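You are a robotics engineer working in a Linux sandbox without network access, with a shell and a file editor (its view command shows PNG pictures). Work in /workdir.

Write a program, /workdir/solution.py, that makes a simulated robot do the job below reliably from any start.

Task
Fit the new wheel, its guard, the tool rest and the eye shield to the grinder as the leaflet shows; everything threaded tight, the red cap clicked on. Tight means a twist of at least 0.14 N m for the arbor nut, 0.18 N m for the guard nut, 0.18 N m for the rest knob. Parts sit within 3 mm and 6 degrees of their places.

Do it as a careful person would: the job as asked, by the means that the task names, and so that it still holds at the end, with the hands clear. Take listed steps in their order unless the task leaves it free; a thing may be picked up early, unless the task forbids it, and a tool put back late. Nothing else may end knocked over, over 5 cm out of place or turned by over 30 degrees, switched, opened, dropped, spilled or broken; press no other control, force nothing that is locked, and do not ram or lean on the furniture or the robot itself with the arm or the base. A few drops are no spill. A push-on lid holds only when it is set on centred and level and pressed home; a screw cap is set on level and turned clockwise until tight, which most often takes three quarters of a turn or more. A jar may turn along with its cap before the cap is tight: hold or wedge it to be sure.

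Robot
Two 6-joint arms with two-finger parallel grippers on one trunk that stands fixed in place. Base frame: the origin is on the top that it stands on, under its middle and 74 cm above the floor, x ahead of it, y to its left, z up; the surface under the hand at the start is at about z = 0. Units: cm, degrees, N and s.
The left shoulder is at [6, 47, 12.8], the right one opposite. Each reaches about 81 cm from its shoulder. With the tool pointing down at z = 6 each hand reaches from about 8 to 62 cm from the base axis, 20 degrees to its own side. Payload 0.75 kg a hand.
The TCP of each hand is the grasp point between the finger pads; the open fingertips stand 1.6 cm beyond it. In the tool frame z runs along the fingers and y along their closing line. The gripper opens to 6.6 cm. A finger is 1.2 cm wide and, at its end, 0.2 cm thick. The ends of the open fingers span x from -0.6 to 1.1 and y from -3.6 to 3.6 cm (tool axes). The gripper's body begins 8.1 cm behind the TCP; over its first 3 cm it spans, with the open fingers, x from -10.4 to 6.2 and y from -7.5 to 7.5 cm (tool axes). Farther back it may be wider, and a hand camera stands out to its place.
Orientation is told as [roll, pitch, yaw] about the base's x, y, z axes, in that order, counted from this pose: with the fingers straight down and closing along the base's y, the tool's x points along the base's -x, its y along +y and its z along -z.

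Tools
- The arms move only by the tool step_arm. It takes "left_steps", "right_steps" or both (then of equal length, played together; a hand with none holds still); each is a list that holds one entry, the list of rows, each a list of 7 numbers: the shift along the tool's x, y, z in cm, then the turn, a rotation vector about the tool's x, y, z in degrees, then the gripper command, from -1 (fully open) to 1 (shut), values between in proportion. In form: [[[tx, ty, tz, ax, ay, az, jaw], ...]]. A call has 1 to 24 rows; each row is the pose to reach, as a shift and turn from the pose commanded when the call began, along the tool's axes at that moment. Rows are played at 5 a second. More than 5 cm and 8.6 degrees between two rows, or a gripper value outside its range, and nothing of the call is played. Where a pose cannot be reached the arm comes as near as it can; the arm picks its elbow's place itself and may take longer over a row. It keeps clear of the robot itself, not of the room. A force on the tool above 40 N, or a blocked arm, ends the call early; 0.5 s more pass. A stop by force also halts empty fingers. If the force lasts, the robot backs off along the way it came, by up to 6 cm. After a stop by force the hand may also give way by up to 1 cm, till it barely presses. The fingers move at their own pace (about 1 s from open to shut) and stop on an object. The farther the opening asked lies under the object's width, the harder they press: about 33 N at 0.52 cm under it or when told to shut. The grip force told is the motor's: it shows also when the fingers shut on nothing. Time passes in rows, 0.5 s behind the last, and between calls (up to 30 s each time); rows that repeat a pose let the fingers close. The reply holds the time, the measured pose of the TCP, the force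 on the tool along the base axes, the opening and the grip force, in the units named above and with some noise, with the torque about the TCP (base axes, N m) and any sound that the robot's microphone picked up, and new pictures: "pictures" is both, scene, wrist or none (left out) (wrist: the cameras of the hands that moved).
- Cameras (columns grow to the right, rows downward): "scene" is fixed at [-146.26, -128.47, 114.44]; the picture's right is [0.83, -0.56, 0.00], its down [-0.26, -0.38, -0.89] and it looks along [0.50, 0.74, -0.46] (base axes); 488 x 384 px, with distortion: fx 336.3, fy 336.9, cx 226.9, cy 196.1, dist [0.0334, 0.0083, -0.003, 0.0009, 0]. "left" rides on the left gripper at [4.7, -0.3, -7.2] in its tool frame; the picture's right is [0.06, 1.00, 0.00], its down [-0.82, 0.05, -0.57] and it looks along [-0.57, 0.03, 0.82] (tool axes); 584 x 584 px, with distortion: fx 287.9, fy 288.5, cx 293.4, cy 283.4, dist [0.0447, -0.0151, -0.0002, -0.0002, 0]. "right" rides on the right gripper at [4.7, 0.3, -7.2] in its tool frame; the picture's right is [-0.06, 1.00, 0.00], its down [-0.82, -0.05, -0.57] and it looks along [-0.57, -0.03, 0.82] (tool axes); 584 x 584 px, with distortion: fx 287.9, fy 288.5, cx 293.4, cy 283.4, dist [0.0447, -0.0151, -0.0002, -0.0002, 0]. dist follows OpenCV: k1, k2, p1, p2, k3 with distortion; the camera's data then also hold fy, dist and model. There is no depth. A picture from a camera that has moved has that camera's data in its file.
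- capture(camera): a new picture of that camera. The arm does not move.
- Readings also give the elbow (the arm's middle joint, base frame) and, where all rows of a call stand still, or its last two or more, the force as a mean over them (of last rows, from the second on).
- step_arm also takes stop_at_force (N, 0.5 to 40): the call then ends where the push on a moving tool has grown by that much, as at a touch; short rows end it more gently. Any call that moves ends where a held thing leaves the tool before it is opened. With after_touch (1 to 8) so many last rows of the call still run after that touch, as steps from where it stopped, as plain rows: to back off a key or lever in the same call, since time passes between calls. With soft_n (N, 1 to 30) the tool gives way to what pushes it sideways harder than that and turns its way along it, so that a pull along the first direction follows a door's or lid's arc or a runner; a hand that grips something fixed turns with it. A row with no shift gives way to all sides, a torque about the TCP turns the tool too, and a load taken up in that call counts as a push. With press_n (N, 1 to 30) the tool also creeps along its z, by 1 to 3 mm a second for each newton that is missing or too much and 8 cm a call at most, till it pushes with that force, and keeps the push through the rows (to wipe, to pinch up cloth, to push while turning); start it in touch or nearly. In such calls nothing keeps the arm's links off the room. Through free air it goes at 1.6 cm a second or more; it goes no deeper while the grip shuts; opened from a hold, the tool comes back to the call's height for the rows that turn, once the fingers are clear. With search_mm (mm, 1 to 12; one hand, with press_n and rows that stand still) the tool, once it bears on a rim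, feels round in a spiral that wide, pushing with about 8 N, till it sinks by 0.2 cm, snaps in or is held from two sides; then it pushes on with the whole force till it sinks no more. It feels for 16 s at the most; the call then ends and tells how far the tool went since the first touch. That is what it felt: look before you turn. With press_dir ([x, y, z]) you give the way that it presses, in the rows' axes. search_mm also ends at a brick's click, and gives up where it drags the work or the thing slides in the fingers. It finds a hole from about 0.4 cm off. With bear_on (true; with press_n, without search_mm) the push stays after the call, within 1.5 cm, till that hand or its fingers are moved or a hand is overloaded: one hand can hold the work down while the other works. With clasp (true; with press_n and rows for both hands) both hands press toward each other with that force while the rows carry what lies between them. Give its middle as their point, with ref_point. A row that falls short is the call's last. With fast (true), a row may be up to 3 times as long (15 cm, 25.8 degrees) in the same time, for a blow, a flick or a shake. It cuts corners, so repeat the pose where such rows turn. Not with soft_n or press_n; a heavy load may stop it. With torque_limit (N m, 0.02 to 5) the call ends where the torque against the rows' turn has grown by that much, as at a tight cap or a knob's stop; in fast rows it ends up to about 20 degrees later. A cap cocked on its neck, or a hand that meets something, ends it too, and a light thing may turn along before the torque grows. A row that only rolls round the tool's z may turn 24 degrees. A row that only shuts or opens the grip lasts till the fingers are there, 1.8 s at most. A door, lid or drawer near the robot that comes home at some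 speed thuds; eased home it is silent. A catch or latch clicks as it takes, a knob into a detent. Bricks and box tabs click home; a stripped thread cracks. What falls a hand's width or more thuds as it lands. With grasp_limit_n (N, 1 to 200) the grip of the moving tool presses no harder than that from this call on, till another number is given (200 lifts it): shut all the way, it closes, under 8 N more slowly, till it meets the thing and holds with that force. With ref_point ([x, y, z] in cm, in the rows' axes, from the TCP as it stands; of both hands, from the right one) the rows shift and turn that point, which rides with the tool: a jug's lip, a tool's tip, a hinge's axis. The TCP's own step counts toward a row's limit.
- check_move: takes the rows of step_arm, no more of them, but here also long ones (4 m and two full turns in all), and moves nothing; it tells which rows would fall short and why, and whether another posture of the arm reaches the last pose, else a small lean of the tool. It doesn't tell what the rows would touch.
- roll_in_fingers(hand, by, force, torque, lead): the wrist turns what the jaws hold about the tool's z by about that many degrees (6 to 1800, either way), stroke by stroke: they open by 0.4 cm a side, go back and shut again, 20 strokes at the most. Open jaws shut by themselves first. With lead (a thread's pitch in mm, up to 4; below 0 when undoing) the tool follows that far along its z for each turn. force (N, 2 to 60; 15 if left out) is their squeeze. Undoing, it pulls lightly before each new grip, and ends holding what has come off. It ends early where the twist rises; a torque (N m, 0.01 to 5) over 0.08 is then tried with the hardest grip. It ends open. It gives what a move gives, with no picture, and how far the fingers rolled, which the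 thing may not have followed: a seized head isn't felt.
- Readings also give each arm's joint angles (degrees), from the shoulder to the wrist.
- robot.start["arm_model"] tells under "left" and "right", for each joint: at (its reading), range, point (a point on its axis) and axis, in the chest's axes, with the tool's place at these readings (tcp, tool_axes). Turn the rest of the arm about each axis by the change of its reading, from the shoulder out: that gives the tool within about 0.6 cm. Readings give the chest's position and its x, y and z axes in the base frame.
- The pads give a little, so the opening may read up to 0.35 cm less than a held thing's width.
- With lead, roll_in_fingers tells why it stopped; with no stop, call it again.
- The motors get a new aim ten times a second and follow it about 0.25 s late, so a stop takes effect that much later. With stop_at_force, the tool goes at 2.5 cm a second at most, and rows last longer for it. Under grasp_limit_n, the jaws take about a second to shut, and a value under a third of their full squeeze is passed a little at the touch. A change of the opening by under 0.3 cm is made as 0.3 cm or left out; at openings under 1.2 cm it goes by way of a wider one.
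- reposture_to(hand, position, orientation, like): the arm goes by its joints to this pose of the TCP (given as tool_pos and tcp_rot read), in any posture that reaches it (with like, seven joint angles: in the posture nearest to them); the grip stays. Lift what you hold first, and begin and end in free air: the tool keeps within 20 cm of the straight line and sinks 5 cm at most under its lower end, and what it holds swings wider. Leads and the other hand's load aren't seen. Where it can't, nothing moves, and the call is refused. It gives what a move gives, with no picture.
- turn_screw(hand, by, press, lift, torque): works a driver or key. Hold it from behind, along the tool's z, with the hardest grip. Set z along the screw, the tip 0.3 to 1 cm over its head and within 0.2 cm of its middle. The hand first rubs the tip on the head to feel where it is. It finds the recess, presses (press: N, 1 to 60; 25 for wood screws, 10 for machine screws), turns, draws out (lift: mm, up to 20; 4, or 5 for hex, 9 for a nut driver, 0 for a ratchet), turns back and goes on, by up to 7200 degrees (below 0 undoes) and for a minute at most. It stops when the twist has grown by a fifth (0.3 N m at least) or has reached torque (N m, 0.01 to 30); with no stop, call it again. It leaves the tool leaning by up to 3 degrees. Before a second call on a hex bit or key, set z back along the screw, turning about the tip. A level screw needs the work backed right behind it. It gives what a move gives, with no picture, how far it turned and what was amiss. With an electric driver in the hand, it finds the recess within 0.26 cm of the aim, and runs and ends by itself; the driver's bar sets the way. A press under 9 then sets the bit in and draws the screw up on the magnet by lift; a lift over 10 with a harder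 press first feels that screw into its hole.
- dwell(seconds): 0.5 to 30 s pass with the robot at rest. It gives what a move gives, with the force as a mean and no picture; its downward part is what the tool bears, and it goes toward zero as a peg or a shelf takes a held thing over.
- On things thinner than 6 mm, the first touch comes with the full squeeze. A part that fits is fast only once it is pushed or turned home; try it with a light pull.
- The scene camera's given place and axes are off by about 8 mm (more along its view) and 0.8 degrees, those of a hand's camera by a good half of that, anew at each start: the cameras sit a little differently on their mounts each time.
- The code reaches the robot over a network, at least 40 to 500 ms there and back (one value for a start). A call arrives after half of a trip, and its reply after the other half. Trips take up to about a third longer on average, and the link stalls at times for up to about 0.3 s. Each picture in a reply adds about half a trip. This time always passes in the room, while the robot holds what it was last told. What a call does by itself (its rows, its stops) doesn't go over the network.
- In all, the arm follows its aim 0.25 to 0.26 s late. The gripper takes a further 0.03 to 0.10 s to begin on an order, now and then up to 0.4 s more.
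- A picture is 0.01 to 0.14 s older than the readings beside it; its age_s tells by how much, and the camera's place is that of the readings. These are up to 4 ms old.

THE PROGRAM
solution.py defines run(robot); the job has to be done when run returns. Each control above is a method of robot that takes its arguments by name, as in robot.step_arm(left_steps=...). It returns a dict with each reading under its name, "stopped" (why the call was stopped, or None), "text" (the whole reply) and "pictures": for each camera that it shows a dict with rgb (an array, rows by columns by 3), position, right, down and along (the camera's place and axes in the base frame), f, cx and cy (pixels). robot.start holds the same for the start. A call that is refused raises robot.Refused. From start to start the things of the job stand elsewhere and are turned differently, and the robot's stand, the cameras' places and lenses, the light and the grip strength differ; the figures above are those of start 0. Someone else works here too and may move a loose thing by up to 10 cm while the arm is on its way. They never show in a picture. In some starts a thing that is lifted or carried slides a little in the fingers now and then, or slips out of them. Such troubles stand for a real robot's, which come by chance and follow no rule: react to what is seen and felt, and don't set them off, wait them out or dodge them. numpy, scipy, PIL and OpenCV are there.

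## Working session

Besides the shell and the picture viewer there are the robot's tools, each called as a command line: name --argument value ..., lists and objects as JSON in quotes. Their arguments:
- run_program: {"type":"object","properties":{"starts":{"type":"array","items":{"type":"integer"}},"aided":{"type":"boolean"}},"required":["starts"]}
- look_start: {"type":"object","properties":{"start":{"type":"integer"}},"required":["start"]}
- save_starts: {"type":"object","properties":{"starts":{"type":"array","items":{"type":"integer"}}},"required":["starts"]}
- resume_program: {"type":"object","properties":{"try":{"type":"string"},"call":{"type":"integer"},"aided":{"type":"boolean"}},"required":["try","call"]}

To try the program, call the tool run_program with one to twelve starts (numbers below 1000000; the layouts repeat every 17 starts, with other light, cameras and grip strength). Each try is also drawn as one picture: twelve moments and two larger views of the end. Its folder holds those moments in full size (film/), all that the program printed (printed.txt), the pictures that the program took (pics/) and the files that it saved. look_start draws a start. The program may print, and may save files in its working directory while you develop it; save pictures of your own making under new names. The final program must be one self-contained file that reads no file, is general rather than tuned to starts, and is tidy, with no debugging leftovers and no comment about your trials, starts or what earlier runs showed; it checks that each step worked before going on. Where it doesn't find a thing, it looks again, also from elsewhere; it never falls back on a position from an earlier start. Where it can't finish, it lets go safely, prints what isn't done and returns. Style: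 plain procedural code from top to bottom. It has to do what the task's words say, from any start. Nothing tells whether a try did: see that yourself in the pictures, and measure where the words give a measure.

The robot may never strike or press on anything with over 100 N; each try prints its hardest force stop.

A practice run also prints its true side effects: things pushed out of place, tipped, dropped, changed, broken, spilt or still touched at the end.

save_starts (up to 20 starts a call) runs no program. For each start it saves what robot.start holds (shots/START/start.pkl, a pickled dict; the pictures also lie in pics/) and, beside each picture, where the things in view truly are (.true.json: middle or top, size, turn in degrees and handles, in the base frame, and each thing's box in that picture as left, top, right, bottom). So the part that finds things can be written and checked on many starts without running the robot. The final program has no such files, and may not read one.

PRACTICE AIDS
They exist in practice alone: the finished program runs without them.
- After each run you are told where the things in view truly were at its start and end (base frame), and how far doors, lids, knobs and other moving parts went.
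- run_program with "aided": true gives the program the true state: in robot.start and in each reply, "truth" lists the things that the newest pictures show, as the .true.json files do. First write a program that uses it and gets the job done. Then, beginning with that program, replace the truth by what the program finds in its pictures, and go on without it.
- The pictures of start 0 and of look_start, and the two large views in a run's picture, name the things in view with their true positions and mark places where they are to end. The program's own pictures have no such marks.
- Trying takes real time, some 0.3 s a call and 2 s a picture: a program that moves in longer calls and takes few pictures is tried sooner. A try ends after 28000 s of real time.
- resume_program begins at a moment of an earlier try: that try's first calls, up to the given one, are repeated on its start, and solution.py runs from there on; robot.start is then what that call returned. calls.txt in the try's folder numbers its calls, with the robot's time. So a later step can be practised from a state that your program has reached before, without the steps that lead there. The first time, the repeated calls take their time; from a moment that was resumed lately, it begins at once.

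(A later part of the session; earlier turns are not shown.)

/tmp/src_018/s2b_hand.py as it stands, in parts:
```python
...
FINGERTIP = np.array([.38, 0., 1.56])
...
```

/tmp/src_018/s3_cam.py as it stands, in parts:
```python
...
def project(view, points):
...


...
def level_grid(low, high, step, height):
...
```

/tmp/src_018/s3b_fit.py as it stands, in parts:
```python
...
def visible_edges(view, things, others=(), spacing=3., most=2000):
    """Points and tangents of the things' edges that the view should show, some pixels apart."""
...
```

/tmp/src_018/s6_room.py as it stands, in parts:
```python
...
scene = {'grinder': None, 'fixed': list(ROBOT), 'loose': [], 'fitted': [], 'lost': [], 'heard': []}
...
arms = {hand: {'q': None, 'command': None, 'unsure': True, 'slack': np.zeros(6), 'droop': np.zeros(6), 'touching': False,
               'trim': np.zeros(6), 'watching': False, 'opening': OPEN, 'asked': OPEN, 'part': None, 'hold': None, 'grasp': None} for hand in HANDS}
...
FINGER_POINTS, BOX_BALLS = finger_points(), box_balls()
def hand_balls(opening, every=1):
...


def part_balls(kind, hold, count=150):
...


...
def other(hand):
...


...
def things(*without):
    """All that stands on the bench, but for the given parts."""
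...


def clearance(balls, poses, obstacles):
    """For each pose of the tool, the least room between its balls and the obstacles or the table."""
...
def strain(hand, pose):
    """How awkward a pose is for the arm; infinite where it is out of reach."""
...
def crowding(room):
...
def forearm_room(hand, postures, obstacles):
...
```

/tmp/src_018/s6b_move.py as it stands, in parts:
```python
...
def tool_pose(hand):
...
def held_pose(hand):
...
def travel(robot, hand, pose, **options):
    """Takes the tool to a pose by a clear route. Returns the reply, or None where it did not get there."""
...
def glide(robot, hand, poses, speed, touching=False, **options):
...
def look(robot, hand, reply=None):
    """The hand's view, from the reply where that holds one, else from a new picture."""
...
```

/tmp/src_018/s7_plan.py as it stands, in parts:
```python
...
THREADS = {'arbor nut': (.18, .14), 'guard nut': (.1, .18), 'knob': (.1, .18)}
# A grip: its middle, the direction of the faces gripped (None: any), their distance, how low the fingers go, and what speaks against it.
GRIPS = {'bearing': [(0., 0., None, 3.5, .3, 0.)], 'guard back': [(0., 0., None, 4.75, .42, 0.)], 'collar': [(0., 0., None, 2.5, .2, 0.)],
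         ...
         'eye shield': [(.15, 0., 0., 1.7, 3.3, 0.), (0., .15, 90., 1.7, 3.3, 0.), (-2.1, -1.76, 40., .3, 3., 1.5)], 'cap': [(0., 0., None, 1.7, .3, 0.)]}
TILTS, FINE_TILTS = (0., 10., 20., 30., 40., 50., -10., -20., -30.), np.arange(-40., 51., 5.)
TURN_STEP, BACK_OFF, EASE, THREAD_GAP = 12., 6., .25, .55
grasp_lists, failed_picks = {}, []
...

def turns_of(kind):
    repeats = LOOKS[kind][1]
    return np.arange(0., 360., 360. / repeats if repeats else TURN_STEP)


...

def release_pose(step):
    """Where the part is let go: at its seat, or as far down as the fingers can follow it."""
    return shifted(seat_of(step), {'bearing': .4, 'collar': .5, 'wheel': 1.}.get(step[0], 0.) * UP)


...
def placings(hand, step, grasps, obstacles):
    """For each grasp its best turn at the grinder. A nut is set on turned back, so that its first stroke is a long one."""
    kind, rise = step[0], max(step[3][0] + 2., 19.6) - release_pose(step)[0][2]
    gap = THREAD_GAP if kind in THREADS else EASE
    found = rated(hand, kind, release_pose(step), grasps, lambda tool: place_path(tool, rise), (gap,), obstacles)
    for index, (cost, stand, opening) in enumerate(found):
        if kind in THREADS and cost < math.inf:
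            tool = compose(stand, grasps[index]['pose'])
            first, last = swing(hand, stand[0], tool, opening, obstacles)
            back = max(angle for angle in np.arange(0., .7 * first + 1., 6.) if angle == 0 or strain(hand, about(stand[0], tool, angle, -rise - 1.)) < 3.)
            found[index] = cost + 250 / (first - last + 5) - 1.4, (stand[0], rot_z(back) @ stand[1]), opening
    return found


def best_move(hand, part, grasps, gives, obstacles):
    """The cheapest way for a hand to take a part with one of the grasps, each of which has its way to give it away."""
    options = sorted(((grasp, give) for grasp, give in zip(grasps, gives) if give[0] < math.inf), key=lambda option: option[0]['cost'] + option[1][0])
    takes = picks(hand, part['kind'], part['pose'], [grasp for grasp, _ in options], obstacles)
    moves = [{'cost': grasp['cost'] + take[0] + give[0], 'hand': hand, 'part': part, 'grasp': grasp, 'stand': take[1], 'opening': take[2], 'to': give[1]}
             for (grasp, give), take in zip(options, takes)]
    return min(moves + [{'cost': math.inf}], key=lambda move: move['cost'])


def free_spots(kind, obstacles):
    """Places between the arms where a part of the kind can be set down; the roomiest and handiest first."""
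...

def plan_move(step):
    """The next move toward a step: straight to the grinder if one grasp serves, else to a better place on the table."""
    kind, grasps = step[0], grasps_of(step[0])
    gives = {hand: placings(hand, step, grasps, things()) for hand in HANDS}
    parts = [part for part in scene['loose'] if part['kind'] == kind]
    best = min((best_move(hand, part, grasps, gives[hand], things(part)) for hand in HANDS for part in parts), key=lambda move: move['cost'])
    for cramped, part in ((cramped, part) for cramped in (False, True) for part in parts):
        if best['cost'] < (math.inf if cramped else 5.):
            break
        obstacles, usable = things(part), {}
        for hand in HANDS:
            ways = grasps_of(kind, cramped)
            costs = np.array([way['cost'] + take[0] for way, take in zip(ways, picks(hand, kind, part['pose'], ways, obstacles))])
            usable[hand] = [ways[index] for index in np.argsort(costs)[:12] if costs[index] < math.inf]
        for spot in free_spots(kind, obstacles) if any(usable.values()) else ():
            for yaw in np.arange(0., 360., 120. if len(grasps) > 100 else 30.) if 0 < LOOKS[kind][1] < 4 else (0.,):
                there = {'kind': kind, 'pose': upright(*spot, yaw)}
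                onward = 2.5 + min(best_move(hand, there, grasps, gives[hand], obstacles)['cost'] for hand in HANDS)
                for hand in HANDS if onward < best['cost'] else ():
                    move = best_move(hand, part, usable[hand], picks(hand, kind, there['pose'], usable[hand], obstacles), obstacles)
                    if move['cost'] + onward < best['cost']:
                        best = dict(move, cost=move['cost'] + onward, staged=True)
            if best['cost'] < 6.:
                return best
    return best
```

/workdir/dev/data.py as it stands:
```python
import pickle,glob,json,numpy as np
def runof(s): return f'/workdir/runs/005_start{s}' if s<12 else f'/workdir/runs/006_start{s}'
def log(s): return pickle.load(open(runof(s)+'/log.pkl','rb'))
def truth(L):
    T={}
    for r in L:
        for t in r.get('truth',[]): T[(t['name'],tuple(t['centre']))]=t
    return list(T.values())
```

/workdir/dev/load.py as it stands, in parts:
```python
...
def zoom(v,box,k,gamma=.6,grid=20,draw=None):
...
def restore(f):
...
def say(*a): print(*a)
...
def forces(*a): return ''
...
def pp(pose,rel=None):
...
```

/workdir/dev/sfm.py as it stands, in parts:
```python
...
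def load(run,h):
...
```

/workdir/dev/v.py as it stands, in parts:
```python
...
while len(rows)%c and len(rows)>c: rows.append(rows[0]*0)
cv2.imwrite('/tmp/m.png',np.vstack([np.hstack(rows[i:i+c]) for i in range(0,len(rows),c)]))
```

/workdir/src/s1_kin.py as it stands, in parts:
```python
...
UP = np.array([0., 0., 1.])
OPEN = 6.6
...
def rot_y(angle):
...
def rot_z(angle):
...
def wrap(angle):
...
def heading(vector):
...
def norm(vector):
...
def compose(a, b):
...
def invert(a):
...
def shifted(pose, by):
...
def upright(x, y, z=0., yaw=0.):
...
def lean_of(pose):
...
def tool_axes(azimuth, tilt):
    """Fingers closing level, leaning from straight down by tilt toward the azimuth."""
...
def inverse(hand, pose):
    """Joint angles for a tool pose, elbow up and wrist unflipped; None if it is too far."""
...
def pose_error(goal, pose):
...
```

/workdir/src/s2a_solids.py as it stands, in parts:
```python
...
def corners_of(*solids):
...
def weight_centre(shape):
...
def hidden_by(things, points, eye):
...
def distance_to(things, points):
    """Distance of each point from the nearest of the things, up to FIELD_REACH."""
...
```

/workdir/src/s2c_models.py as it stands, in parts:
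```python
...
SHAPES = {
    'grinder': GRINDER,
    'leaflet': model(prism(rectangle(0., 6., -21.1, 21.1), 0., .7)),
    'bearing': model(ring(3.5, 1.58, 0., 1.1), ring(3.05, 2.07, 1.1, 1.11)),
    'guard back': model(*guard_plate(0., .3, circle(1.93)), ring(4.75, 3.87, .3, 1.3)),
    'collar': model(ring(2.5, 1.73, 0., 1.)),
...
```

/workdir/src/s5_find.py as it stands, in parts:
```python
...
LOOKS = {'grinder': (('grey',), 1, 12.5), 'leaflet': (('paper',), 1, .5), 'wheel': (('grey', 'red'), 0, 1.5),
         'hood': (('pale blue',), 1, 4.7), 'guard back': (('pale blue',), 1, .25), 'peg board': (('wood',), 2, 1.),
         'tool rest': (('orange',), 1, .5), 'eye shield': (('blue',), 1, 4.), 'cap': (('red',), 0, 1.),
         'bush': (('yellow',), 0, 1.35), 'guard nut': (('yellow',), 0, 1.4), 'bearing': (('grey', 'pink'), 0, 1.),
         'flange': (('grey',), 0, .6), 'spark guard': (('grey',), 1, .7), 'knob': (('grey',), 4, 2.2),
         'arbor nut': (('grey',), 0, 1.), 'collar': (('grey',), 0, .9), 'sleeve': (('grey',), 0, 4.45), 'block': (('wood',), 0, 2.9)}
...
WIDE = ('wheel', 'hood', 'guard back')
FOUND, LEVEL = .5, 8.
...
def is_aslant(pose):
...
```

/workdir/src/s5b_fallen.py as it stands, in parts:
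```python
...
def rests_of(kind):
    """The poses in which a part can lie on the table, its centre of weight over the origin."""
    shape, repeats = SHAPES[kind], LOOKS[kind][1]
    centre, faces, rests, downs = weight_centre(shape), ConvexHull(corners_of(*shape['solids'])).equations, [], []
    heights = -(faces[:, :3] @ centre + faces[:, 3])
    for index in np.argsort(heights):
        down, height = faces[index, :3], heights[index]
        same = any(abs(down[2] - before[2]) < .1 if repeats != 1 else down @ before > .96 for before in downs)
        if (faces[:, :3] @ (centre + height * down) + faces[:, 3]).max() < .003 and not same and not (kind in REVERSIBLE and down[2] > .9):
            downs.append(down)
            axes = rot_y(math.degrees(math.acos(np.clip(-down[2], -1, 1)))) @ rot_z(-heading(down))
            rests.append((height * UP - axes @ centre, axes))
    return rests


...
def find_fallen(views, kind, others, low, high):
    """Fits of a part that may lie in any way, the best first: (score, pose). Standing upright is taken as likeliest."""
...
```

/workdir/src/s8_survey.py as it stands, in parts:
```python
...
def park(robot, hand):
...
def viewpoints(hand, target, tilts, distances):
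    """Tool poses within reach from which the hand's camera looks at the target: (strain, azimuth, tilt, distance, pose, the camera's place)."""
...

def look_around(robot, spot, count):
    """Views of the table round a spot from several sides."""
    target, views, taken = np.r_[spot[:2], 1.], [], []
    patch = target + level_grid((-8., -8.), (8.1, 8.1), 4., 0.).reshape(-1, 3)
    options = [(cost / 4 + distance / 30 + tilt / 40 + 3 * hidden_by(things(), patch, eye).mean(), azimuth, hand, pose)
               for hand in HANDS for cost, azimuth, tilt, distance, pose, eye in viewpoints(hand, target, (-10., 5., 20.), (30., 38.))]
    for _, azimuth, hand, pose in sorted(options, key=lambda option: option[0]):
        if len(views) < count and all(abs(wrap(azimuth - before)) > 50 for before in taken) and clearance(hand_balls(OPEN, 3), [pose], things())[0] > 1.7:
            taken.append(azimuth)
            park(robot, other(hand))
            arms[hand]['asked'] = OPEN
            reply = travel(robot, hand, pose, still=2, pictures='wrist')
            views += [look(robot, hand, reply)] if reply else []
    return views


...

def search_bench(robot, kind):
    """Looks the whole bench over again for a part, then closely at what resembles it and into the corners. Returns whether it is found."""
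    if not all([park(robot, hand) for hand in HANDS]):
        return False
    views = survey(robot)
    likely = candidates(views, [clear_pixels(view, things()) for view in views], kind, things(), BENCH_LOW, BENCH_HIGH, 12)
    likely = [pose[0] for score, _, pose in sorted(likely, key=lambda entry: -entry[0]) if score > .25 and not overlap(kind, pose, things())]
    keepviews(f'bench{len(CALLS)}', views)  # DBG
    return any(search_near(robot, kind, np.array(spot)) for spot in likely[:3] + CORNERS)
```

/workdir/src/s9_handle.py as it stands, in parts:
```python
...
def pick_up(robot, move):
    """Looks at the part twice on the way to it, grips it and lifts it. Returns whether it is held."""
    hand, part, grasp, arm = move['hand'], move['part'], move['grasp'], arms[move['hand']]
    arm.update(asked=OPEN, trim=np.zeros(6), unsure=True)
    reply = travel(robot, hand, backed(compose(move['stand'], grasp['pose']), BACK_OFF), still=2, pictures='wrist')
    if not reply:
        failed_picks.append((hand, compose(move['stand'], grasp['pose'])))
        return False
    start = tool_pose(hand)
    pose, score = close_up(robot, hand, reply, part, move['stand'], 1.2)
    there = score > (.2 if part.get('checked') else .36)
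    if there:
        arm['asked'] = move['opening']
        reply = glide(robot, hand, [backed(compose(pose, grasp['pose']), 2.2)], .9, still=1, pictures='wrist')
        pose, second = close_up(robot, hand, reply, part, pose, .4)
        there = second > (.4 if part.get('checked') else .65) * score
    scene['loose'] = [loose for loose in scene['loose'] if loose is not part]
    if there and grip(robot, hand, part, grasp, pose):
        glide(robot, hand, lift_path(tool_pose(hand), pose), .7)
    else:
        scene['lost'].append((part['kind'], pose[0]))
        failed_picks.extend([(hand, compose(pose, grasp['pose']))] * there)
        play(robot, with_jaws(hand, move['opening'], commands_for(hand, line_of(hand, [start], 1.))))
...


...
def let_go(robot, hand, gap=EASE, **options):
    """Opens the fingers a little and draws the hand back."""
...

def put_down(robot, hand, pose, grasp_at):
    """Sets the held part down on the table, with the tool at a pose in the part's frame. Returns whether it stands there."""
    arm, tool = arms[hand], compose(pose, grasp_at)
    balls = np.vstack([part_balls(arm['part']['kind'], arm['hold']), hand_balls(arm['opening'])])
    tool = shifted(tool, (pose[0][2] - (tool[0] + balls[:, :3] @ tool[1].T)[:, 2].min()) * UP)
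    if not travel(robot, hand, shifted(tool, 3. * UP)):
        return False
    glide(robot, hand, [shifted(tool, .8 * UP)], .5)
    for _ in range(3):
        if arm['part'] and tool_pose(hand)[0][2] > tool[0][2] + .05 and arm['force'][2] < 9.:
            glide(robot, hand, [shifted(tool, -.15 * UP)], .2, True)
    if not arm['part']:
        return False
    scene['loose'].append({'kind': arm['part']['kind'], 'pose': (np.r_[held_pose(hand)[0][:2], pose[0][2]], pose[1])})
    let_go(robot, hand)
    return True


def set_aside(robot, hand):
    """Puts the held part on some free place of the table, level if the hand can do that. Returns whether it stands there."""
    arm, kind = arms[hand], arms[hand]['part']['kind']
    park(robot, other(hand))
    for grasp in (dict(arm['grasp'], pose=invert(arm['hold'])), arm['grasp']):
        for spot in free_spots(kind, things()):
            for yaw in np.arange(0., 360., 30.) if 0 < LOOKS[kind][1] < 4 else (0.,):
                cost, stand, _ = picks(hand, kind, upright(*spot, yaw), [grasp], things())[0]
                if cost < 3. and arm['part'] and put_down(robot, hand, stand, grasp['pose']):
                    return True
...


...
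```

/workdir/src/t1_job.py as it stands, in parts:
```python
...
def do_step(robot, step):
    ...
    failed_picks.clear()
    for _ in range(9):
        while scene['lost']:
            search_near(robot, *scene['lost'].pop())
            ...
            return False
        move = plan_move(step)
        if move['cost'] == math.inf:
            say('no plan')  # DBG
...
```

```bash
cd /workdir && python - <<'E'
p='src/s5b_fallen.py'; s=open(p).read()
s=s.replace("""    for index in np.argsort(heights):
""","""    for index in np.argsort(heights)[:(heights < heights.min() + 2.5).sum()]:
""")
open(p,'w').write(s)
E
cat > /tmp/t6.py <<'E'
exec(open('/workdir/dev/load.py').read())
for run,f,st,kind,at in [('7','search608','end','guard nut',(15,7)),('7','search454','after11','guard nut',(39,-34)),('5','search544','after13','guard nut',(40,14)),('3','search316','after10','hood',(41,-25)),('2','search48','after0','guard back',(35,25)),('5','search749','after17','eye shield',(24,43)),('5','search154','after5','flange',(34,18)),('3','search613','after13','guard nut',(36,-9)),('8','search96','after2','flange',(40,-3))]:
    restore(f'/workdir/runs/018_start{run}/{st}.pkl'); V=pickle.load(open(f'/workdir/runs/018_start{run}/{f}.pkl','rb'))['views']; at=np.array(at,float)
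    scene['loose']=[p for p in scene['loose'] if not(p['kind'] in(kind,'block') and norm(p['pose'][0][:2]-at)<8)]
    t=time.time(); F=find_fallen(V,kind,things(),at-18,at+18)
    print(run,f,kind,round(time.time()-t,1),[(round(s,2),pp(p)) for s,p in F[:3]])
E
python /tmp/t6.py
```

```text
7 search608 guard nut 1.5 [(0.64, '[9.31 5.96 0.19] l48.4 y-143'), (0.61, '[9.34 5.85 0.23] l48.6 y-124'), (0.61, '[10.15  5.93  2.  ] l179.8 y-0')]
7 search454 guard nut 1.3 [(0.68, '[ 39.14 -33.37  -0.  ] l0.0 y0'), (np.float64(0.63), '[ 39.31 -33.99  -0.05] l24.8 y-63'), (np.float64(0.61), '[ 39.34 -34.01  -0.03] l26.5 y-51')]
5 search544 guard nut 2.0 [(0.7, '[40.66 14.    0.  ] l0.0 y-0'), (0.6, '[41.01 13.39  0.2 ] l27.9 y-15'), (0.58, '[40.45 13.4   0.25] l28.4 y-89')]
3 search316 hood 12.6 [(0.74, '[ 39.16 -24.01  -0.17] l0.2 y-3'), (0.74, '[ 39.16 -24.01  -0.17] l0.2 y-3'), (0.74, '[ 39.16 -24.01  -0.17] l0.2 y-3')]
2 search48 guard back 8.3 [(0.79, '[35.67 24.35 -0.  ] l0.0 y-1'), (0.75, '[35.67 24.35 -0.  ] l0.4 y-1'), (0.75, '[35.67 24.35  0.  ] l0.3 y-1')]
5 search749 eye shield 4.3 [(0.8, '[22.87 42.97 -0.  ] l0.0 y31'), (0.8, '[22.87 42.97 -0.  ] l0.0 y30'), (0.68, '[22.87 42.99  4.84] l178.1 y111')]
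5 search154 flange 1.2 [(0.81, '[33.81 18.38  0.  ] l0.0 y-0'), (0.71, '[33.82 18.38  0.71] l178.2 y-0'), (0.29, '[35.26 19.52  2.2 ] l106.6 y-110')]
3 search613 guard nut 0.4 []
8 search96 flange 0.9 []
```

```bash
cd /workdir && cat > dev/f.py <<'E'
exec(open('/workdir/dev/load.py').read())
def showfits(rows,S=250,cols=6):
    ims=[]
    for V,kind,pose,label in rows:
        c=pose[0]+pose[1]@weight_centre(SHAPES[kind]); rad=np.linalg.norm(SHAPES[kind]['edges'][:,:3]-weight_centre(SHAPES[kind]),axis=1).max()
        for v in V:
            px=project(v,c[None])[0].astype(int); r=int(rad*288/norm(c-v['pose'][0])*1.3+4)
            im=cv2.resize(zoom(v,(px[0]-r,px[1]-r,px[0]+r,px[1]+r),S/(2*r),.6,0,[(project(v,visible_edges(v,[(SHAPES[kind],pose)],(),2.)[0]),(0,0,255))]),(S,S))[::-1,::-1].copy(); cv2.putText(im,label,(4,14),0,.45,(255,255,255),1); ims.append(im)
    while len(ims)%cols and len(ims)>cols: ims.append(ims[0]*0)
    cv2.imwrite('/tmp/m.png',np.vstack([np.hstack(ims[i:i+cols]) for i in range(0,len(ims),cols)]))
E
cat > /tmp/t6.py <<'E'
exec(open('/workdir/dev/f.py').read())
R=[]
for run,f,st,kind,at,ks in [('7','search608','end','guard nut',(15,7),(0,2)),('5','search544','after13','guard nut',(40,14),(0,1)),('3','search347','after11','guard nut',(50,-35),(0,))]:
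    restore(f'/workdir/runs/018_start{run}/{st}.pkl'); V=pickle.load(open(f'/workdir/runs/018_start{run}/{f}.pkl','rb'))['views']; at=np.array(at,float)
    scene['loose']=[p for p in scene['loose'] if not(p['kind'] in(kind,'block') and norm(p['pose'][0][:2]-at)<8)]
    F=find_fallen(V,kind,things(),at-18,at+18)
    R+=[(V,kind,F[k][1],f'{run} {F[k][0]:.2f} l{lean_of(F[k][1]):.0f}') for k in ks]
showfits(R,220)
E
python /tmp/t6.py
```

```text
(no output)
```

View /tmp/m.png

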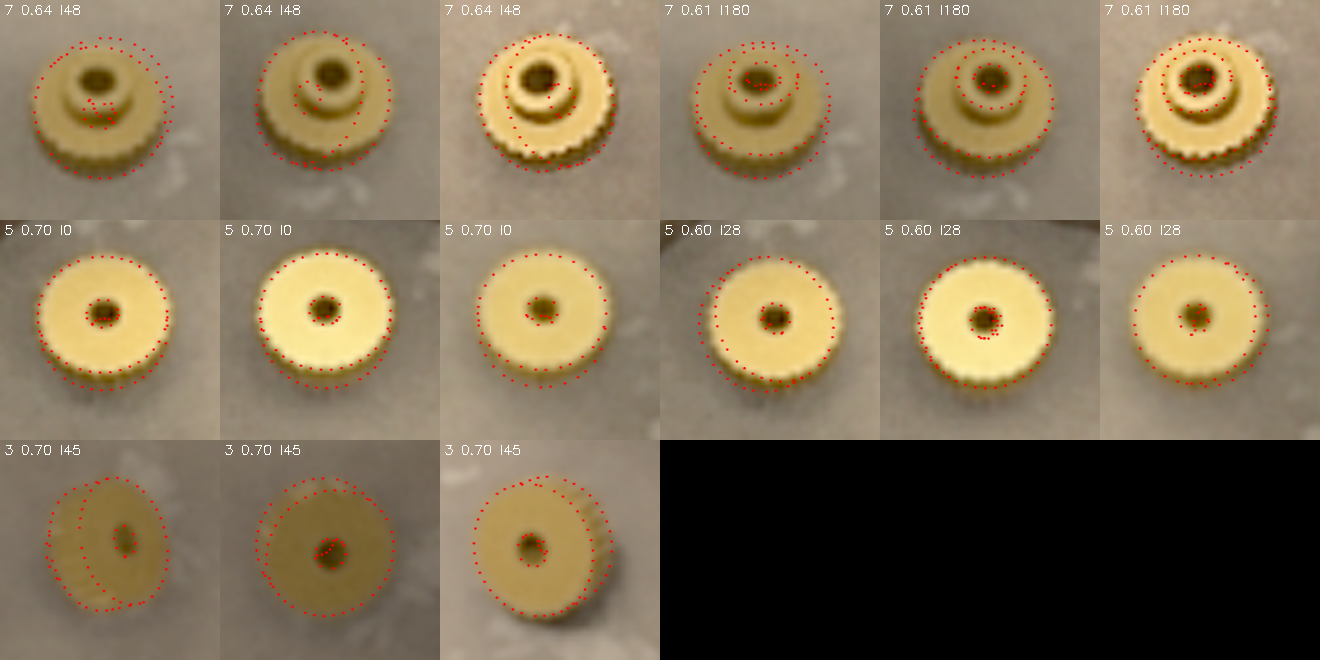

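```bash
cd /workdir && python - <<'E'
p='src/s7_plan.py'; s=open(p).read()
a=s.index('# A grip: its middle'); b=s.index('TILTS, FINE_TILTS')
s=s[:a]+'''# A grip: its middle, the direction of the faces gripped (None: any), their distance, how low the fingers go on the upright part, and what speaks against it.
GRIPS = {'bearing': [((0., 0., .55), None, 3.5, .3, 0.)], 'guard back': [((0., 0., 1.), None, 4.75, .42, 0.)], 'collar': [((0., 0., .5), None, 2.5, .2, 0.)],
         'flange': [((0., 0., .33), None, 4.4, .05, 0.)], 'bush': [((0., 0., .75), None, 2.5, .45, 0.)], 'wheel': [((0., 3.7, 1.5), 0., 5.1, .95, 0.)],
         'arbor nut': [((0., 0., .6), None, 3., .25, 0.)], 'sleeve': [((0., 0., 3.2), None, 1.3, 2.8, 0.)], 'hood': [((0., 0., 5.5), None, 4.4, 4.95, 0.)],
         'guard nut': [((0., 0., 1.1), None, 2.58, .38, 0.)], 'tool rest': [((.7, 3.985, 3.7), 0., .47, 3.4, 0.)],
         'knob': [((0., 0., 1.85), 45., 2.75, 1.2, 0.), ((0., 0., 1.85), None, 2.75, 1.2, 2.)], 'spark guard': [((1.75, -1.75, 3.), -45., .28, 2.5, 0.)],
         'eye shield': [((.15, 0., 3.5), 0., 1.7, 3.3, 0.), ((0., .15, 3.5), 90., 1.7, 3.3, 0.), ((-2.1, -1.76, 3.5), 40., .3, 3., 1.5)],
         'cap': [((0., 0., .7), None, 1.7, .3, 0.)], 'block': [((0., 0., 2.3), None, 4.4, 1.8, 0.)]}
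'''+s[b:]
a=s.index('def turns_of'); b=s.index('def release_pose')
s=s[:a]+'''def stands_of(kind, pose):
    """The turns of a part about its own axis in which it looks the same."""
    repeats = LOOKS[kind][1]
    return [(pose[0], pose[1] @ rot_z(turn)) for turn in np.arange(0., 360., 360. / repeats if repeats else TURN_STEP)]


def grasp_pose(middle, lowest, azimuth, tilt):
    """The tool's pose in the part's frame. Leaning fingers grip nearer to their lower corner."""
    axes, toward_corner = tool_axes(azimuth, tilt), .28 * np.clip(tilt / 25, -1, 1)
    height = lowest + (.52 - abs(toward_corner)) * abs(math.sin(math.radians(tilt)))
    return np.array([*middle[:2], height]) - axes @ (FINGERTIP + (toward_corner, 0., 0.)), axes


def spares_part(kind, pose, width):
    """Whether the open hand, at a pose in the part's frame, stays clear of the part."""
    balls = hand_balls(min(OPEN, width + 1.))
    balls[:, 3] *= balls[:, 2] < 0
    return clearance(balls, [shifted(pose, 40 * UP)], [(SHAPES[kind], upright(0., 0., 40.))])[0] > -.03


def grasps_of(kind, cramped=False):
    """The ways to hold an upright part; for a cramped place more of them, with less room to spare."""
    if (kind, cramped) not in grasp_lists:
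        grasps, repeats = grasp_lists.setdefault((kind, cramped), []), LOOKS[kind][1]
        for middle, direction, width, lowest, drawback in GRIPS[kind]:
            any_side = np.arange(0., 360. / repeats, TURN_STEP) if repeats else np.arange(0., TURN_STEP, 4. if cramped else TURN_STEP)
            for azimuth in any_side if direction is None else (direction, direction + 180.):
                for tilt in FINE_TILTS if cramped else TILTS:
                    pose, cost = grasp_pose(middle, lowest, azimuth, tilt), (max(0., abs(tilt) - 10) / 22) ** 2 + .5 * (tilt < 0) + drawback
                    if spares_part(kind, pose, width):
                        grasps.append({'pose': pose, 'width': width, 'tilt': tilt, 'cost': cost, 'leeway': .3 * cramped})
    return grasp_lists[kind, cramped]


def backed(pose, by):
    return shifted(pose, -by * pose[1][:, 2])


def pick_path(tool):
    return [tool, tool, backed(tool, 1.), backed(tool, 2.5), backed(tool, BACK_OFF)]


def lift_path(kind, grasp, tool, obstacles):
    """The way up for the tool with a part: straight if there is room, else back along the fingers, else None."""
    hold = invert(grasp['pose'])
    lifted = shifted(tool, (2.2 if kind == 'sleeve' and compose(tool, hold)[0][2] > .9 else .8) * UP)
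    for way, balls in ((UP, hand_balls(grasp['width'], 3)), (-tool[1][:, 2], np.zeros((0, 4)))):
        path = [lifted, shifted(lifted, 2. * way), shifted(lifted, (BACK_OFF - 1.) * way)]
        if clearance(np.vstack([part_balls(kind, hold), balls]), path[1:], obstacles).min() > .1:
            return path
    return None


def place_path(tool, rise):
    return [shifted(tool, height * UP) for height in (0., .7, .7 + rise / 3, 2 * rise / 3, rise)] + [backed(tool, 2.), backed(tool, BACK_OFF)]


def rated(hand, stands, grasps, path_of, gaps, obstacles, carried=None):
    """For each grasp the best of the part's poses: (cost, that pose, opening)."""
    best = [(math.inf, None, None)] * len(grasps)
    for width in {grasp['width'] for grasp in grasps}:
        options = []
        for index, grasp in enumerate(grasps):
            for stand in stands if grasp['width'] == width else ():
                path = path_of(compose(stand, grasp['pose']))
                cost = strain(hand, path[0])
                cost = cost if cost == math.inf else max(cost, *(strain(hand, tool) for tool in path[3:]))
                if cost < math.inf:
                    cost += sum(4. for side, tool in failed_picks if side == hand and norm(pose_error(tool, path[0]) / (3., 3., 3., 25., 25., 25.)) < 1)
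                    options.append((index, stand, path, cost))
        for gap in gaps if options else ():
            opening = min(OPEN, width + 2 * gap)
            rooms = clearance(hand_balls(opening), [tool for option in options for tool in option[2]], obstacles).reshape(len(options), -1) + grasps[0]['leeway']
            for (index, stand, path, cost), crowded in zip(options, crowding(np.where(rooms[:, 0] > -.12, rooms[:, 1:].min(1), 0.))):
                cost = cost + crowded + 3 * (gaps[0] - gap)
                if (cost < best[index][0] and forearm_room(hand, [inverse(hand, path[0])], obstacles)[0] > 3.9
                        and (carried is None or lift_path(carried, grasps[index], path[0], obstacles))):
                    best[index] = cost, stand, opening
    return best


def picks(hand, kind, stands, grasps, obstacles):
    return rated(hand, stands, grasps, pick_path, (.9, .45), obstacles, kind)


'''+s[b:]
s=s.replace("found = rated(hand, kind, release_pose(step), grasps,","found = rated(hand, stands_of(kind, release_pose(step)), grasps,")
s=s.replace("takes = picks(hand, part['kind'], part['pose'], [","takes = picks(hand, part['kind'], stands_of(part['kind'], part['pose']), [")
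s=s.replace("picks(hand, kind, part['pose'], ways, obstacles)","picks(hand, kind, stands_of(kind, part['pose']), ways, obstacles)")
s=s.replace("picks(hand, kind, there['pose'], usable[hand], obstacles)","picks(hand, kind, stands_of(kind, there['pose']), usable[hand], obstacles)")
s=s.replace("def plan_move(step):","def plan_move(step, parts):").replace("    parts = [part for part in scene['loose'] if part['kind'] == kind]\n","")
s=s.replace("best = min((best_move(hand, part, grasps, gives[hand], things(part)) for hand in HANDS for part in parts), key=lambda move: move['cost'])",
 "best = cheapest(best_move(hand, part, grasps, gives[hand], things(part)) for hand in HANDS for part in parts)")
s=s.replace("    return min(moves + [{'cost': math.inf}], key=lambda move: move['cost'])","    return cheapest(moves)")
s=s.replace("def best_move(",'''def cheapest(moves):
    return min([*moves, {'cost': math.inf}], key=lambda move: move['cost'])


def best_move(''')
open(p,'w').write(s)

p='src/s9_handle.py'; s=open(p).read()
s=s.replace("glide(robot, hand, lift_path(tool_pose(hand), pose), .7)","glide(robot, hand, lift_path(part['kind'], grasp, tool_pose(hand), things()) or [shifted(tool_pose(hand), 3. * UP)], .7)")
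s=s.replace("cost, stand, _ = picks(hand, kind, upright(*spot, yaw), [grasp], things())[0]","cost, stand, _ = picks(hand, kind, stands_of(kind, upright(*spot, yaw)), [grasp], things())[0]")
a=s.index('def put_down'); b=s.index('def set_aside')
s=s[:a]+'''def put_down(robot, hand, pose, grasp_at):
    """Sets the held part down on the table, with the tool at a pose in the part's frame. Returns whether it lies there.

    A part that was not upright, or is not set down so, has to be looked for afterwards.
    """
    arm, part, tool = arms[hand], arms[hand]['part'], compose(pose, grasp_at)
    balls = np.vstack([part_balls(part['kind'], arm['hold']), hand_balls(arm['opening'])])
    tool = shifted(tool, -(tool[0] + balls[:, :3] @ tool[1].T)[:, 2].min() * UP)
    if not travel(robot, hand, shifted(tool, 3. * UP)) or not arm['part']:
        return False
    glide(robot, hand, [shifted(tool, .8 * UP)], .5)
    for _ in range(3):
        if arm['part'] and tool_pose(hand)[0][2] > tool[0][2] + .05 and arm['force'][2] < 9.:
            glide(robot, hand, [shifted(tool, -.15 * UP)], .2, True)
    say('  put', tool_pose(hand)[0] - tool[0], forces(hand))  # DBG
    if not arm['part']:
        return False
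    place = np.r_[held_pose(hand)[0][:2], 0.]
    if has_fallen(part) or lean_of(compose(tool, arm['hold'])) > LEVEL:
        scene['lost'].append((part['kind'], place))
    else:
        scene['loose'].append({'kind': part['kind'], 'pose': (place, pose[1])})
    let_go(robot, hand, .6 if has_fallen(part) else EASE)
    return True


'''+s[b:]
open(p,'w').write(s)

p='src/s8_survey.py'; s=open(p).read()
a=s.index('def look_around'); b=s.index('def search_bench')
s=s[:a]+'''def look_around(robot, spot, close=False):
    """Views from up to three sides: of the table round a spot, or close ones of what lies there."""
    target, views, taken = np.r_[spot[:2], 1.], [], []
    patch = target + level_grid((-8., -8.), (8.1, 8.1), 4., 0.).reshape(-1, 3) * (.15 if close else 1.)
    options = [(cost / 4 + distance / (12 if close else 30) + abs(tilt - (5. if close else -10.)) / 40 + 3 * hidden_by(things(), patch, eye).mean(), azimuth, hand, pose)
               for hand in HANDS for cost, azimuth, tilt, distance, pose, eye in viewpoints(hand, target, (-10., 5., 20.), (17., 22., 30.) if close else (30., 38.))]
    for _, azimuth, hand, pose in sorted(options, key=lambda option: option[0]):
        if len(views) < 3 and all(abs(wrap(azimuth - before)) > 50 for before in taken) and clearance(hand_balls(OPEN, 3), [pose], things())[0] > 1.7:
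            taken.append(azimuth)
            park(robot, other(hand))
            arms[hand]['asked'] = OPEN
            reply = travel(robot, hand, pose, still=2, pictures='wrist')
            views += [look(robot, hand, reply)] if reply else []
    return views


def middle_of(kind, pose):
    return pose[0] + pose[1] @ weight_centre(SHAPES[kind])


def search_near(robot, kind, spot):
    """Looks for a part round a spot; a small one then from close by, to tell how it lies. Returns whether it is found."""
    views = look_around(robot, spot)
    found = find_fallen(views, kind, things(), spot[:2] - 18., spot[:2] + 18.)
    searched(kind, spot, views, found)  # DBG
    if found and found[0][0] > .3 and kind not in WIDE:
        spot = middle_of(kind, found[0][1])
        scene['loose'].append({'kind': kind, 'pose': found[0][1]})
        views = look_around(robot, spot, True)
        scene['loose'].pop()
        found = find_fallen(views, kind, things(), spot[:2] - 6., spot[:2] + 6.) or found
        searched(kind, spot, views, found)  # DBG
    if found and found[0][0] > FOUND - .05:
        scene['loose'].append({'kind': kind, 'pose': found[0][1], 'checked': True})
        return True
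    return False


'''+s[b:]
open(p,'w').write(s)

p='src/t1_job.py'; s=open(p).read()
s=s.replace('''        move = plan_move(step)
''','''        parts = [part for part in scene['loose'] if part['kind'] == kind]
        move = plan_move(step, [part for part in parts if not has_fallen(part)])
        if move['cost'] == math.inf:
            move = cheapest(plan_righting(part) for part in parts if has_fallen(part))
''')
s=s.replace("    for _ in range(9):\n        while scene['lost']","    for _ in range(12):\n        while scene['lost']")
open(p,'w').write(s)
E
cat > src/s7b_right.py <<'E'


# ----------------------------------------------------------------------------- setting a fallen part upright

# Further grips, for parts that may lie on the faces by which they are mostly held.
SIDE_GRIPS = {'tool rest': [((0., 1., .35), 90., 2.8, 0., 0.), ((.73, 3.985, 3.5), 90., 4.27, 0., 1.)]}
LEAN_STEP = 5.
LEANS = np.arange(-180., 180., LEAN_STEP)


def has_fallen(part):
    return lean_of(part['pose']) > (35. if part['kind'] in WIDE else LEVEL)


def lying_grasps(kind, pose):
    """The ways to grip a part as it lies, with the fingers anywhere round their closing line and clear of the table."""
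    grasps, repeats, ends = [], LOOKS[kind][1], (1, -1) if kind == 'sleeve' else (1,)
    for (middle, direction, width, _, drawback), end in ((grip, end) for grip in GRIPS[kind] + SIDE_GRIPS.get(kind, []) for end in ends):
        middle = weight_centre(SHAPES[kind]) + end * (middle - weight_centre(SHAPES[kind]))
        if direction is not None:
            sides = direction + np.arange(0., 360., 90. if repeats == 4 else 180.)
        else:
            sides = heading(pose[1][2]) + np.arange(0., 360., 180. if is_aslant(pose) else 20.)
        centre, fingers = pose[0] + pose[1] @ middle, hand_balls(width + .9)[:-len(BOX_BALLS), :3]
        for azimuth, tilt in ((azimuth, tilt) for azimuth in sides for tilt in LEANS):
            axes = pose[1] @ tool_axes(azimuth, tilt)
            position = centre - axes @ (FINGERTIP - (0., 0., .6))
            rise = max(0., .1 - (position + fingers @ axes.T)[:, 2].min())
            at = compose(invert(pose), (position + rise * UP, axes))
            if axes[2, 2] < -.35 and abs(axes[2, 1]) < .8 and rise < .65 and spares_part(kind, at, width):
                grasps.append({'pose': at, 'width': width, 'azimuth': azimuth, 'tilt': tilt, 'end': end, 'leeway': .3,
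                               'cost': drawback + 2 * rise + 8 * axes[2, 1] ** 2})
    return grasps


def outcomes(kind, azimuth, end):
    """For each lean toward an azimuth in which a part may be let go, the cost of its fall and of the work that is left then."""
    shape, index = SHAPES[kind], np.arange(len(LEANS))
    heights = np.array([-((corners_of(*shape['solids']) - weight_centre(shape)) @ (rot_y(lean) @ rot_z(-azimuth))[2]).min() for lean in LEANS])
    for _ in LEANS:
        beside = (index[:, None] + (0, -1, 1)) % len(LEANS)
        index = beside[np.arange(len(LEANS)), heights[beside].argmin(1)]
    left = np.abs(LEANS[index]) if end > 0 else 180. - np.abs(LEANS[index])
    left = np.minimum(left, 180. - left) if kind in REVERSIBLE else left
    cost = np.where(left < LEVEL, 0., 7. + left / 12)
    return np.abs(wrap(LEANS - LEANS[index])) / 15 + sum(share * np.roll(cost, shift) for shift, share in zip(range(-2, 3), (.1, .2, .4, .2, .1)))


def plan_righting(part):
    """The move that best turns a fallen part toward upright: picked up with the hand leaning one way, set down with it leaning the other."""
    kind, obstacles, options, costs = part['kind'], things(part), [], {}
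    grasps, corners = lying_grasps(kind, part['pose']), corners_of(*SHAPES[kind]['solids'])
    for hand in HANDS:
        takes = sorted(zip(grasps, picks(hand, kind, [part['pose']], grasps, obstacles)), key=lambda pair: pair[0]['cost'] + pair[1][0])
        for rank, (grasp, take) in enumerate(takes):
            alike = [before for before, _ in takes[:rank] if all(before[key] == grasp[key] for key in ('tilt', 'width', 'end'))]
            if take[0] == math.inf or alike and LOOKS[kind][1] != 1:
                continue
            key = grasp['azimuth'], grasp['end']
            costs[key] = costs[key] if key in costs else outcomes(kind, *key)
            for lean, cost in zip(LEANS, costs[key]):
                if -60. <= wrap(grasp['tilt'] - lean) <= 75.:
                    axes = rot_y(lean) @ rot_z(-grasp['azimuth'])
                    rest = -np.r_[(axes @ weight_centre(SHAPES[kind]))[:2], (corners @ axes[2]).min()], axes
                    points = compose(rest, grasp['pose'])
                    heights = points[0][2] + hand_balls(grasp['width'], 2)[:, :3] @ points[1][2] - hand_balls(grasp['width'], 2)[:, 3]
                    drop = max(0., -heights[:-len(BOX_BALLS)].min())
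                    if drop < .7 and heights[-len(BOX_BALLS):].min() + drop > -.25:
                        options.append((grasp['cost'] + take[0] + cost + 4 * drop, hand, grasp, take[2], shifted(rest, drop * UP)))
    best, spots = {'cost': math.inf}, free_spots(kind, obstacles)
    for cost, hand, grasp, opening, rest in sorted(options, key=lambda option: option[0])[:150]:
        if cost < best['cost'] - .5:
            stands = [compose(upright(*spot, yaw), rest) for spot in spots for yaw in np.arange(0., 360., 20.)]
            give, stand, _ = rated(hand, stands, [grasp], pick_path, (.6,), obstacles, kind)[0]
            if cost + give < best['cost']:
                best = {'cost': cost + give, 'hand': hand, 'part': part, 'grasp': grasp, 'stand': part['pose'], 'opening': opening, 'to': stand, 'staged': True}
    return best
E
cat >> dev/load.py <<'E'
def searched(*a): pass
E
cat > /tmp/t7.py <<'E'
exec(open('/workdir/dev/load.py').read())
restore('/workdir/runs/018_start2/after7.pkl'); rng=np.random.default_rng(int(sys.argv[1]))
for kind in sys.argv[2:] or ['sleeve','guard nut','knob','cap','collar','flange','bearing','tool rest','spark guard','eye shield']:
    for rest in rests_of(kind):
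        if lean_of(rest)<LEVEL: continue
        out=[]; t=time.time()
        for k in range(3):
            while True:
                p=compose(upright(rng.uniform(15,50),rng.uniform(-45,40),0,rng.uniform(0,360)),rest)
                if distance_to(things(),p[0]+corners_of(*SHAPES[kind]['solids'])@p[1].T).min()>2: break
            m=plan_righting({'kind':kind,'pose':p})
            if m['cost']==math.inf: out.append('none'); continue
            t0=compose(p,m['grasp']['pose'])[1]; t1=compose(m['to'],m['grasp']['pose'])[1]
            f=lambda R:round(math.degrees(math.atan2(-R[2,0],-R[2,2])))
            out.append(f"c{m['cost']:.1f} {f(t0)}({round(math.degrees(math.asin(t0[2,1])))})>{f(t1)} l{lean_of(m['to']):.0f}")
        print(kind,round(lean_of(rest)),round(heading(rest[1][2])),out,round((time.time()-t)/3,1))
E
python /tmp/t7.py 0
```

```text
sleeve 90 171 ['c0.8 -20(0)>65 l5', 'c0.5 -25(0)>65 l180', 'c0.5 -25(0)>65 l180'] 0.4
guard nut 180 0 ['c15.5 -35(0)>55 l90', 'none', 'c15.5 -35(0)>55 l90'] 1.3
guard nut 49 -27 ['c0.0 -39(0)>10 l0', 'c0.0 -34(0)>15 l0', 'c0.0 9(0)>-40 l0'] 0.2
guard nut 90 -141 ['c11.4 5(0)>45 l50', 'c9.7 20(0)>-45 l25', 'c9.9 10(0)>-45 l35'] 0.2
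knob 180 180 ['c14.8 -40(0)>55 l85', 'c14.8 -40(0)>55 l85', 'c14.8 -40(0)>55 l85'] 1.9
knob 77 -135 ['c0.0 -42(0)>35 l0', 'c0.0 -32(0)>45 l0', 'c0.0 -42(0)>35 l0'] 0.5
knob 70 -14 ['c2.0 25(0)>-45 l0', 'c2.0 25(0)>-45 l0', 'c2.0 -20(0)>50 l0'] 0.5
knob 129 135 ['c17.3 -9(0)>40 l80', 'c17.2 -16(0)>-45 l100', 'none'] 0.6
cap 180 0 ['c15.0 -40(0)>50 l90', 'c14.9 50(0)>-40 l90', 'c16.1 -35(0)>45 l100'] 1.4
cap 90 141 ['c0.1 -40(0)>50 l0', 'c0.2 -40(0)>50 l0', 'c0.6 -40(0)>45 l5'] 0.3
cap 131 96 ['c5.0 51(0)>-40 l40', 'c3.0 -41(0)>50 l40', 'c14.6 1(0)>-40 l90'] 0.5
collar 90 -51 ['none', 'c0.5 -40(0)>45 l5', 'c12.1 -25(0)>45 l20'] 0.4
flange 180 0 ['c10.7 -45(0)>60 l75', 'c10.7 -45(0)>60 l75', 'c10.7 -45(0)>60 l75'] 1.5
flange 90 -174 ['c0.7 -35(0)>45 l10', 'c0.7 -45(0)>35 l10', 'c2.0 -10(0)>55 l25'] 0.3
bearing 90 -73 ['c0.5 -35(0)>50 l5', 'c1.0 40(0)>-40 l170', 'c0.3 -45(0)>50 l5'] 0.5
tool rest 90 -90 ['c0.6 -35(0)>50 l5', 'c2.8 5(0)>60 l35', 'none'] 0.5
tool rest 90 0 ['c0.0 -40(0)>50 l0', 'c0.3 -45(0)>45 l0', 'c0.0 -45(0)>45 l0'] 0.2
tool rest 139 90 ['c2.9 -39(0)>75 l25', 'c4.1 -34(0)>75 l30', 'c3.9 -29(0)>75 l35'] 0.5
tool rest 90 164 ['c1.6 -5(16)>70 l15', 'c2.9 5(-16)>-55 l30', 'c1.7 -15(16)>70 l5'] 0.4
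spark guard 91 -155 ['none', 'none', 'none'] 0.1
spark guard 91 65 ['none', 'none', 'none'] 0.1
spark guard 121 -90 ['c6.1 -10(37)>75 l45', 'c13.5 15(37)>75 l70', 'c4.7 -40(37)>70 l20'] 0.3
spark guard 121 0 ['c5.0 -30(-37)>70 l30', 'c5.7 -30(-37)>70 l30', 'c6.9 -15(-37)>75 l40'] 0.3
spark guard 131 -45 ['c1.6 -41(0)>70 l20', 'c3.4 -31(0)>60 l40', 'c1.4 -41(0)>70 l20'] 0.4
spark guard 90 135 ['c1.9 -15(0)>60 l15', 'c0.0 -40(0)>50 l0', 'c0.0 -35(0)>55 l0'] 0.3
eye shield 90 -41 ['c4.4 -25(41)>65 l0', 'c7.2 -15(-41)>-60 l45', 'c4.6 -10(41)>70 l10'] 0.4
eye shield 90 122 ['c3.8 10(32)>-55 l25', 'c7.0 -20(32)>-60 l50', 'c3.3 -25(-32)>60 l5'] 0.3
eye shield 180 180 ['c16.3 -10(0)>75 l95', 'c14.7 -20(0)>70 l90', 'c9.5 -45(0)>75 l60'] 0.3
```

```bash
cd /workdir && sed -i "s/^SIDE_GRIPS = .*/SIDE_GRIPS = {'tool rest': [((0., 1., .35), 90., 2.8, 0., 0.), ((.73, 3.985, 3.5), 90., 4.27, 0., 1.)], 'spark guard': [((1.73, -1.73, 2.8), 45., 2., 0., 1.)]}/" src/s7b_right.py && cat > /tmp/t8.py <<'E'
exec(open('/workdir/dev/load.py').read())
restore('/workdir/runs/018_start2/after7.pkl'); scene['loose']=[]
kind='guard nut'; rest=rests_of(kind)[3]; print(outcomes(kind,0,1)[36:].round(1))
p=compose(upright(30,-25,0,0),rest); G=lying_grasps(kind,p)
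for g,t in zip(G,picks('right',kind,[p],G,things())): 
    if g['azimuth']==G[0]['azimuth']: print(round(g['azimuth']),g['tilt'],round(g['cost'],1),round(t[0],1),end=' | ')
m=plan_righting({'kind':kind,'pose':p}); print(m['cost'],m['grasp']['tilt'],lean_of(m['to']))
E
python /tmp/t8.py; python /tmp/t7.py 1 'spark guard'
```

```text
[ 0.   0.3  0.7  1.   1.3  2.8  5.4  8.8 10.7 11.5 11.2 11.5 11.8 12.2 12.8 13.8 14.2 14.5 14.5 14.8 15.2 16.3 18.1 24.1 25.3 25.7 25.3 25.  24.7 24.3 24.  23.7 23.3 23.  22.7 22.3]
-141 -155.0 0.0 inf | -141 -150.0 0.0 inf | -141 -145.0 0.0 inf | -141 -140.0 0.0 inf | -141 -135.0 0.0 1.4 | -141 -130.0 0.0 0.4 | -141 -125.0 0.0 0.2 | -141 -120.0 0.0 0.0 | -141 -115.0 0.0 0.0 | -141 -110.0 0.0 0.0 | -141 -105.0 0.0 0.0 | -141 -100.0 0.0 0.0 | -141 -95.0 0.0 0.0 | -141 -90.0 0.0 0.0 | -141 -85.0 0.0 0.0 | -141 -80.0 0.0 0.0 | -141 -75.0 0.0 0.1 | -141 -70.0 0.0 0.1 | -141 -65.0 0.0 0.3 | -141 -60.0 0.0 0.4 | -141 -55.0 0.0 0.5 | -141 -50.0 0.0 0.6 | -141 -45.0 0.0 0.7 | -141 -40.0 0.0 0.7 | -141 -35.0 0.0 1.0 | -141 -30.0 0.0 inf | -141 -25.0 0.0 inf | 1.987824154819001e-31 50.0 0.0
spark guard 91 -155 ['none', 'none', 'none'] 0.1
spark guard 91 65 ['none', 'none', 'none'] 0.1
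spark guard 121 -90 ['c8.1 -30(-37)>60 l40', 'c5.7 50(-37)>-55 l25', 'c7.7 0(37)>75 l55'] 0.4
spark guard 121 0 ['none', 'c6.6 -5(-37)>75 l50', 'c7.7 -15(-37)>60 l55'] 0.3
spark guard 131 -45 ['c3.6 26(0)>-55 l50', 'c3.7 21(0)>-55 l55', 'c2.7 -41(0)>60 l30'] 0.4
spark guard 90 135 ['c1.5 -5(0)>65 l20', 'c0.3 -25(0)>65 l0', 'c19.3 -5(0)>40 l135'] 0.3
```

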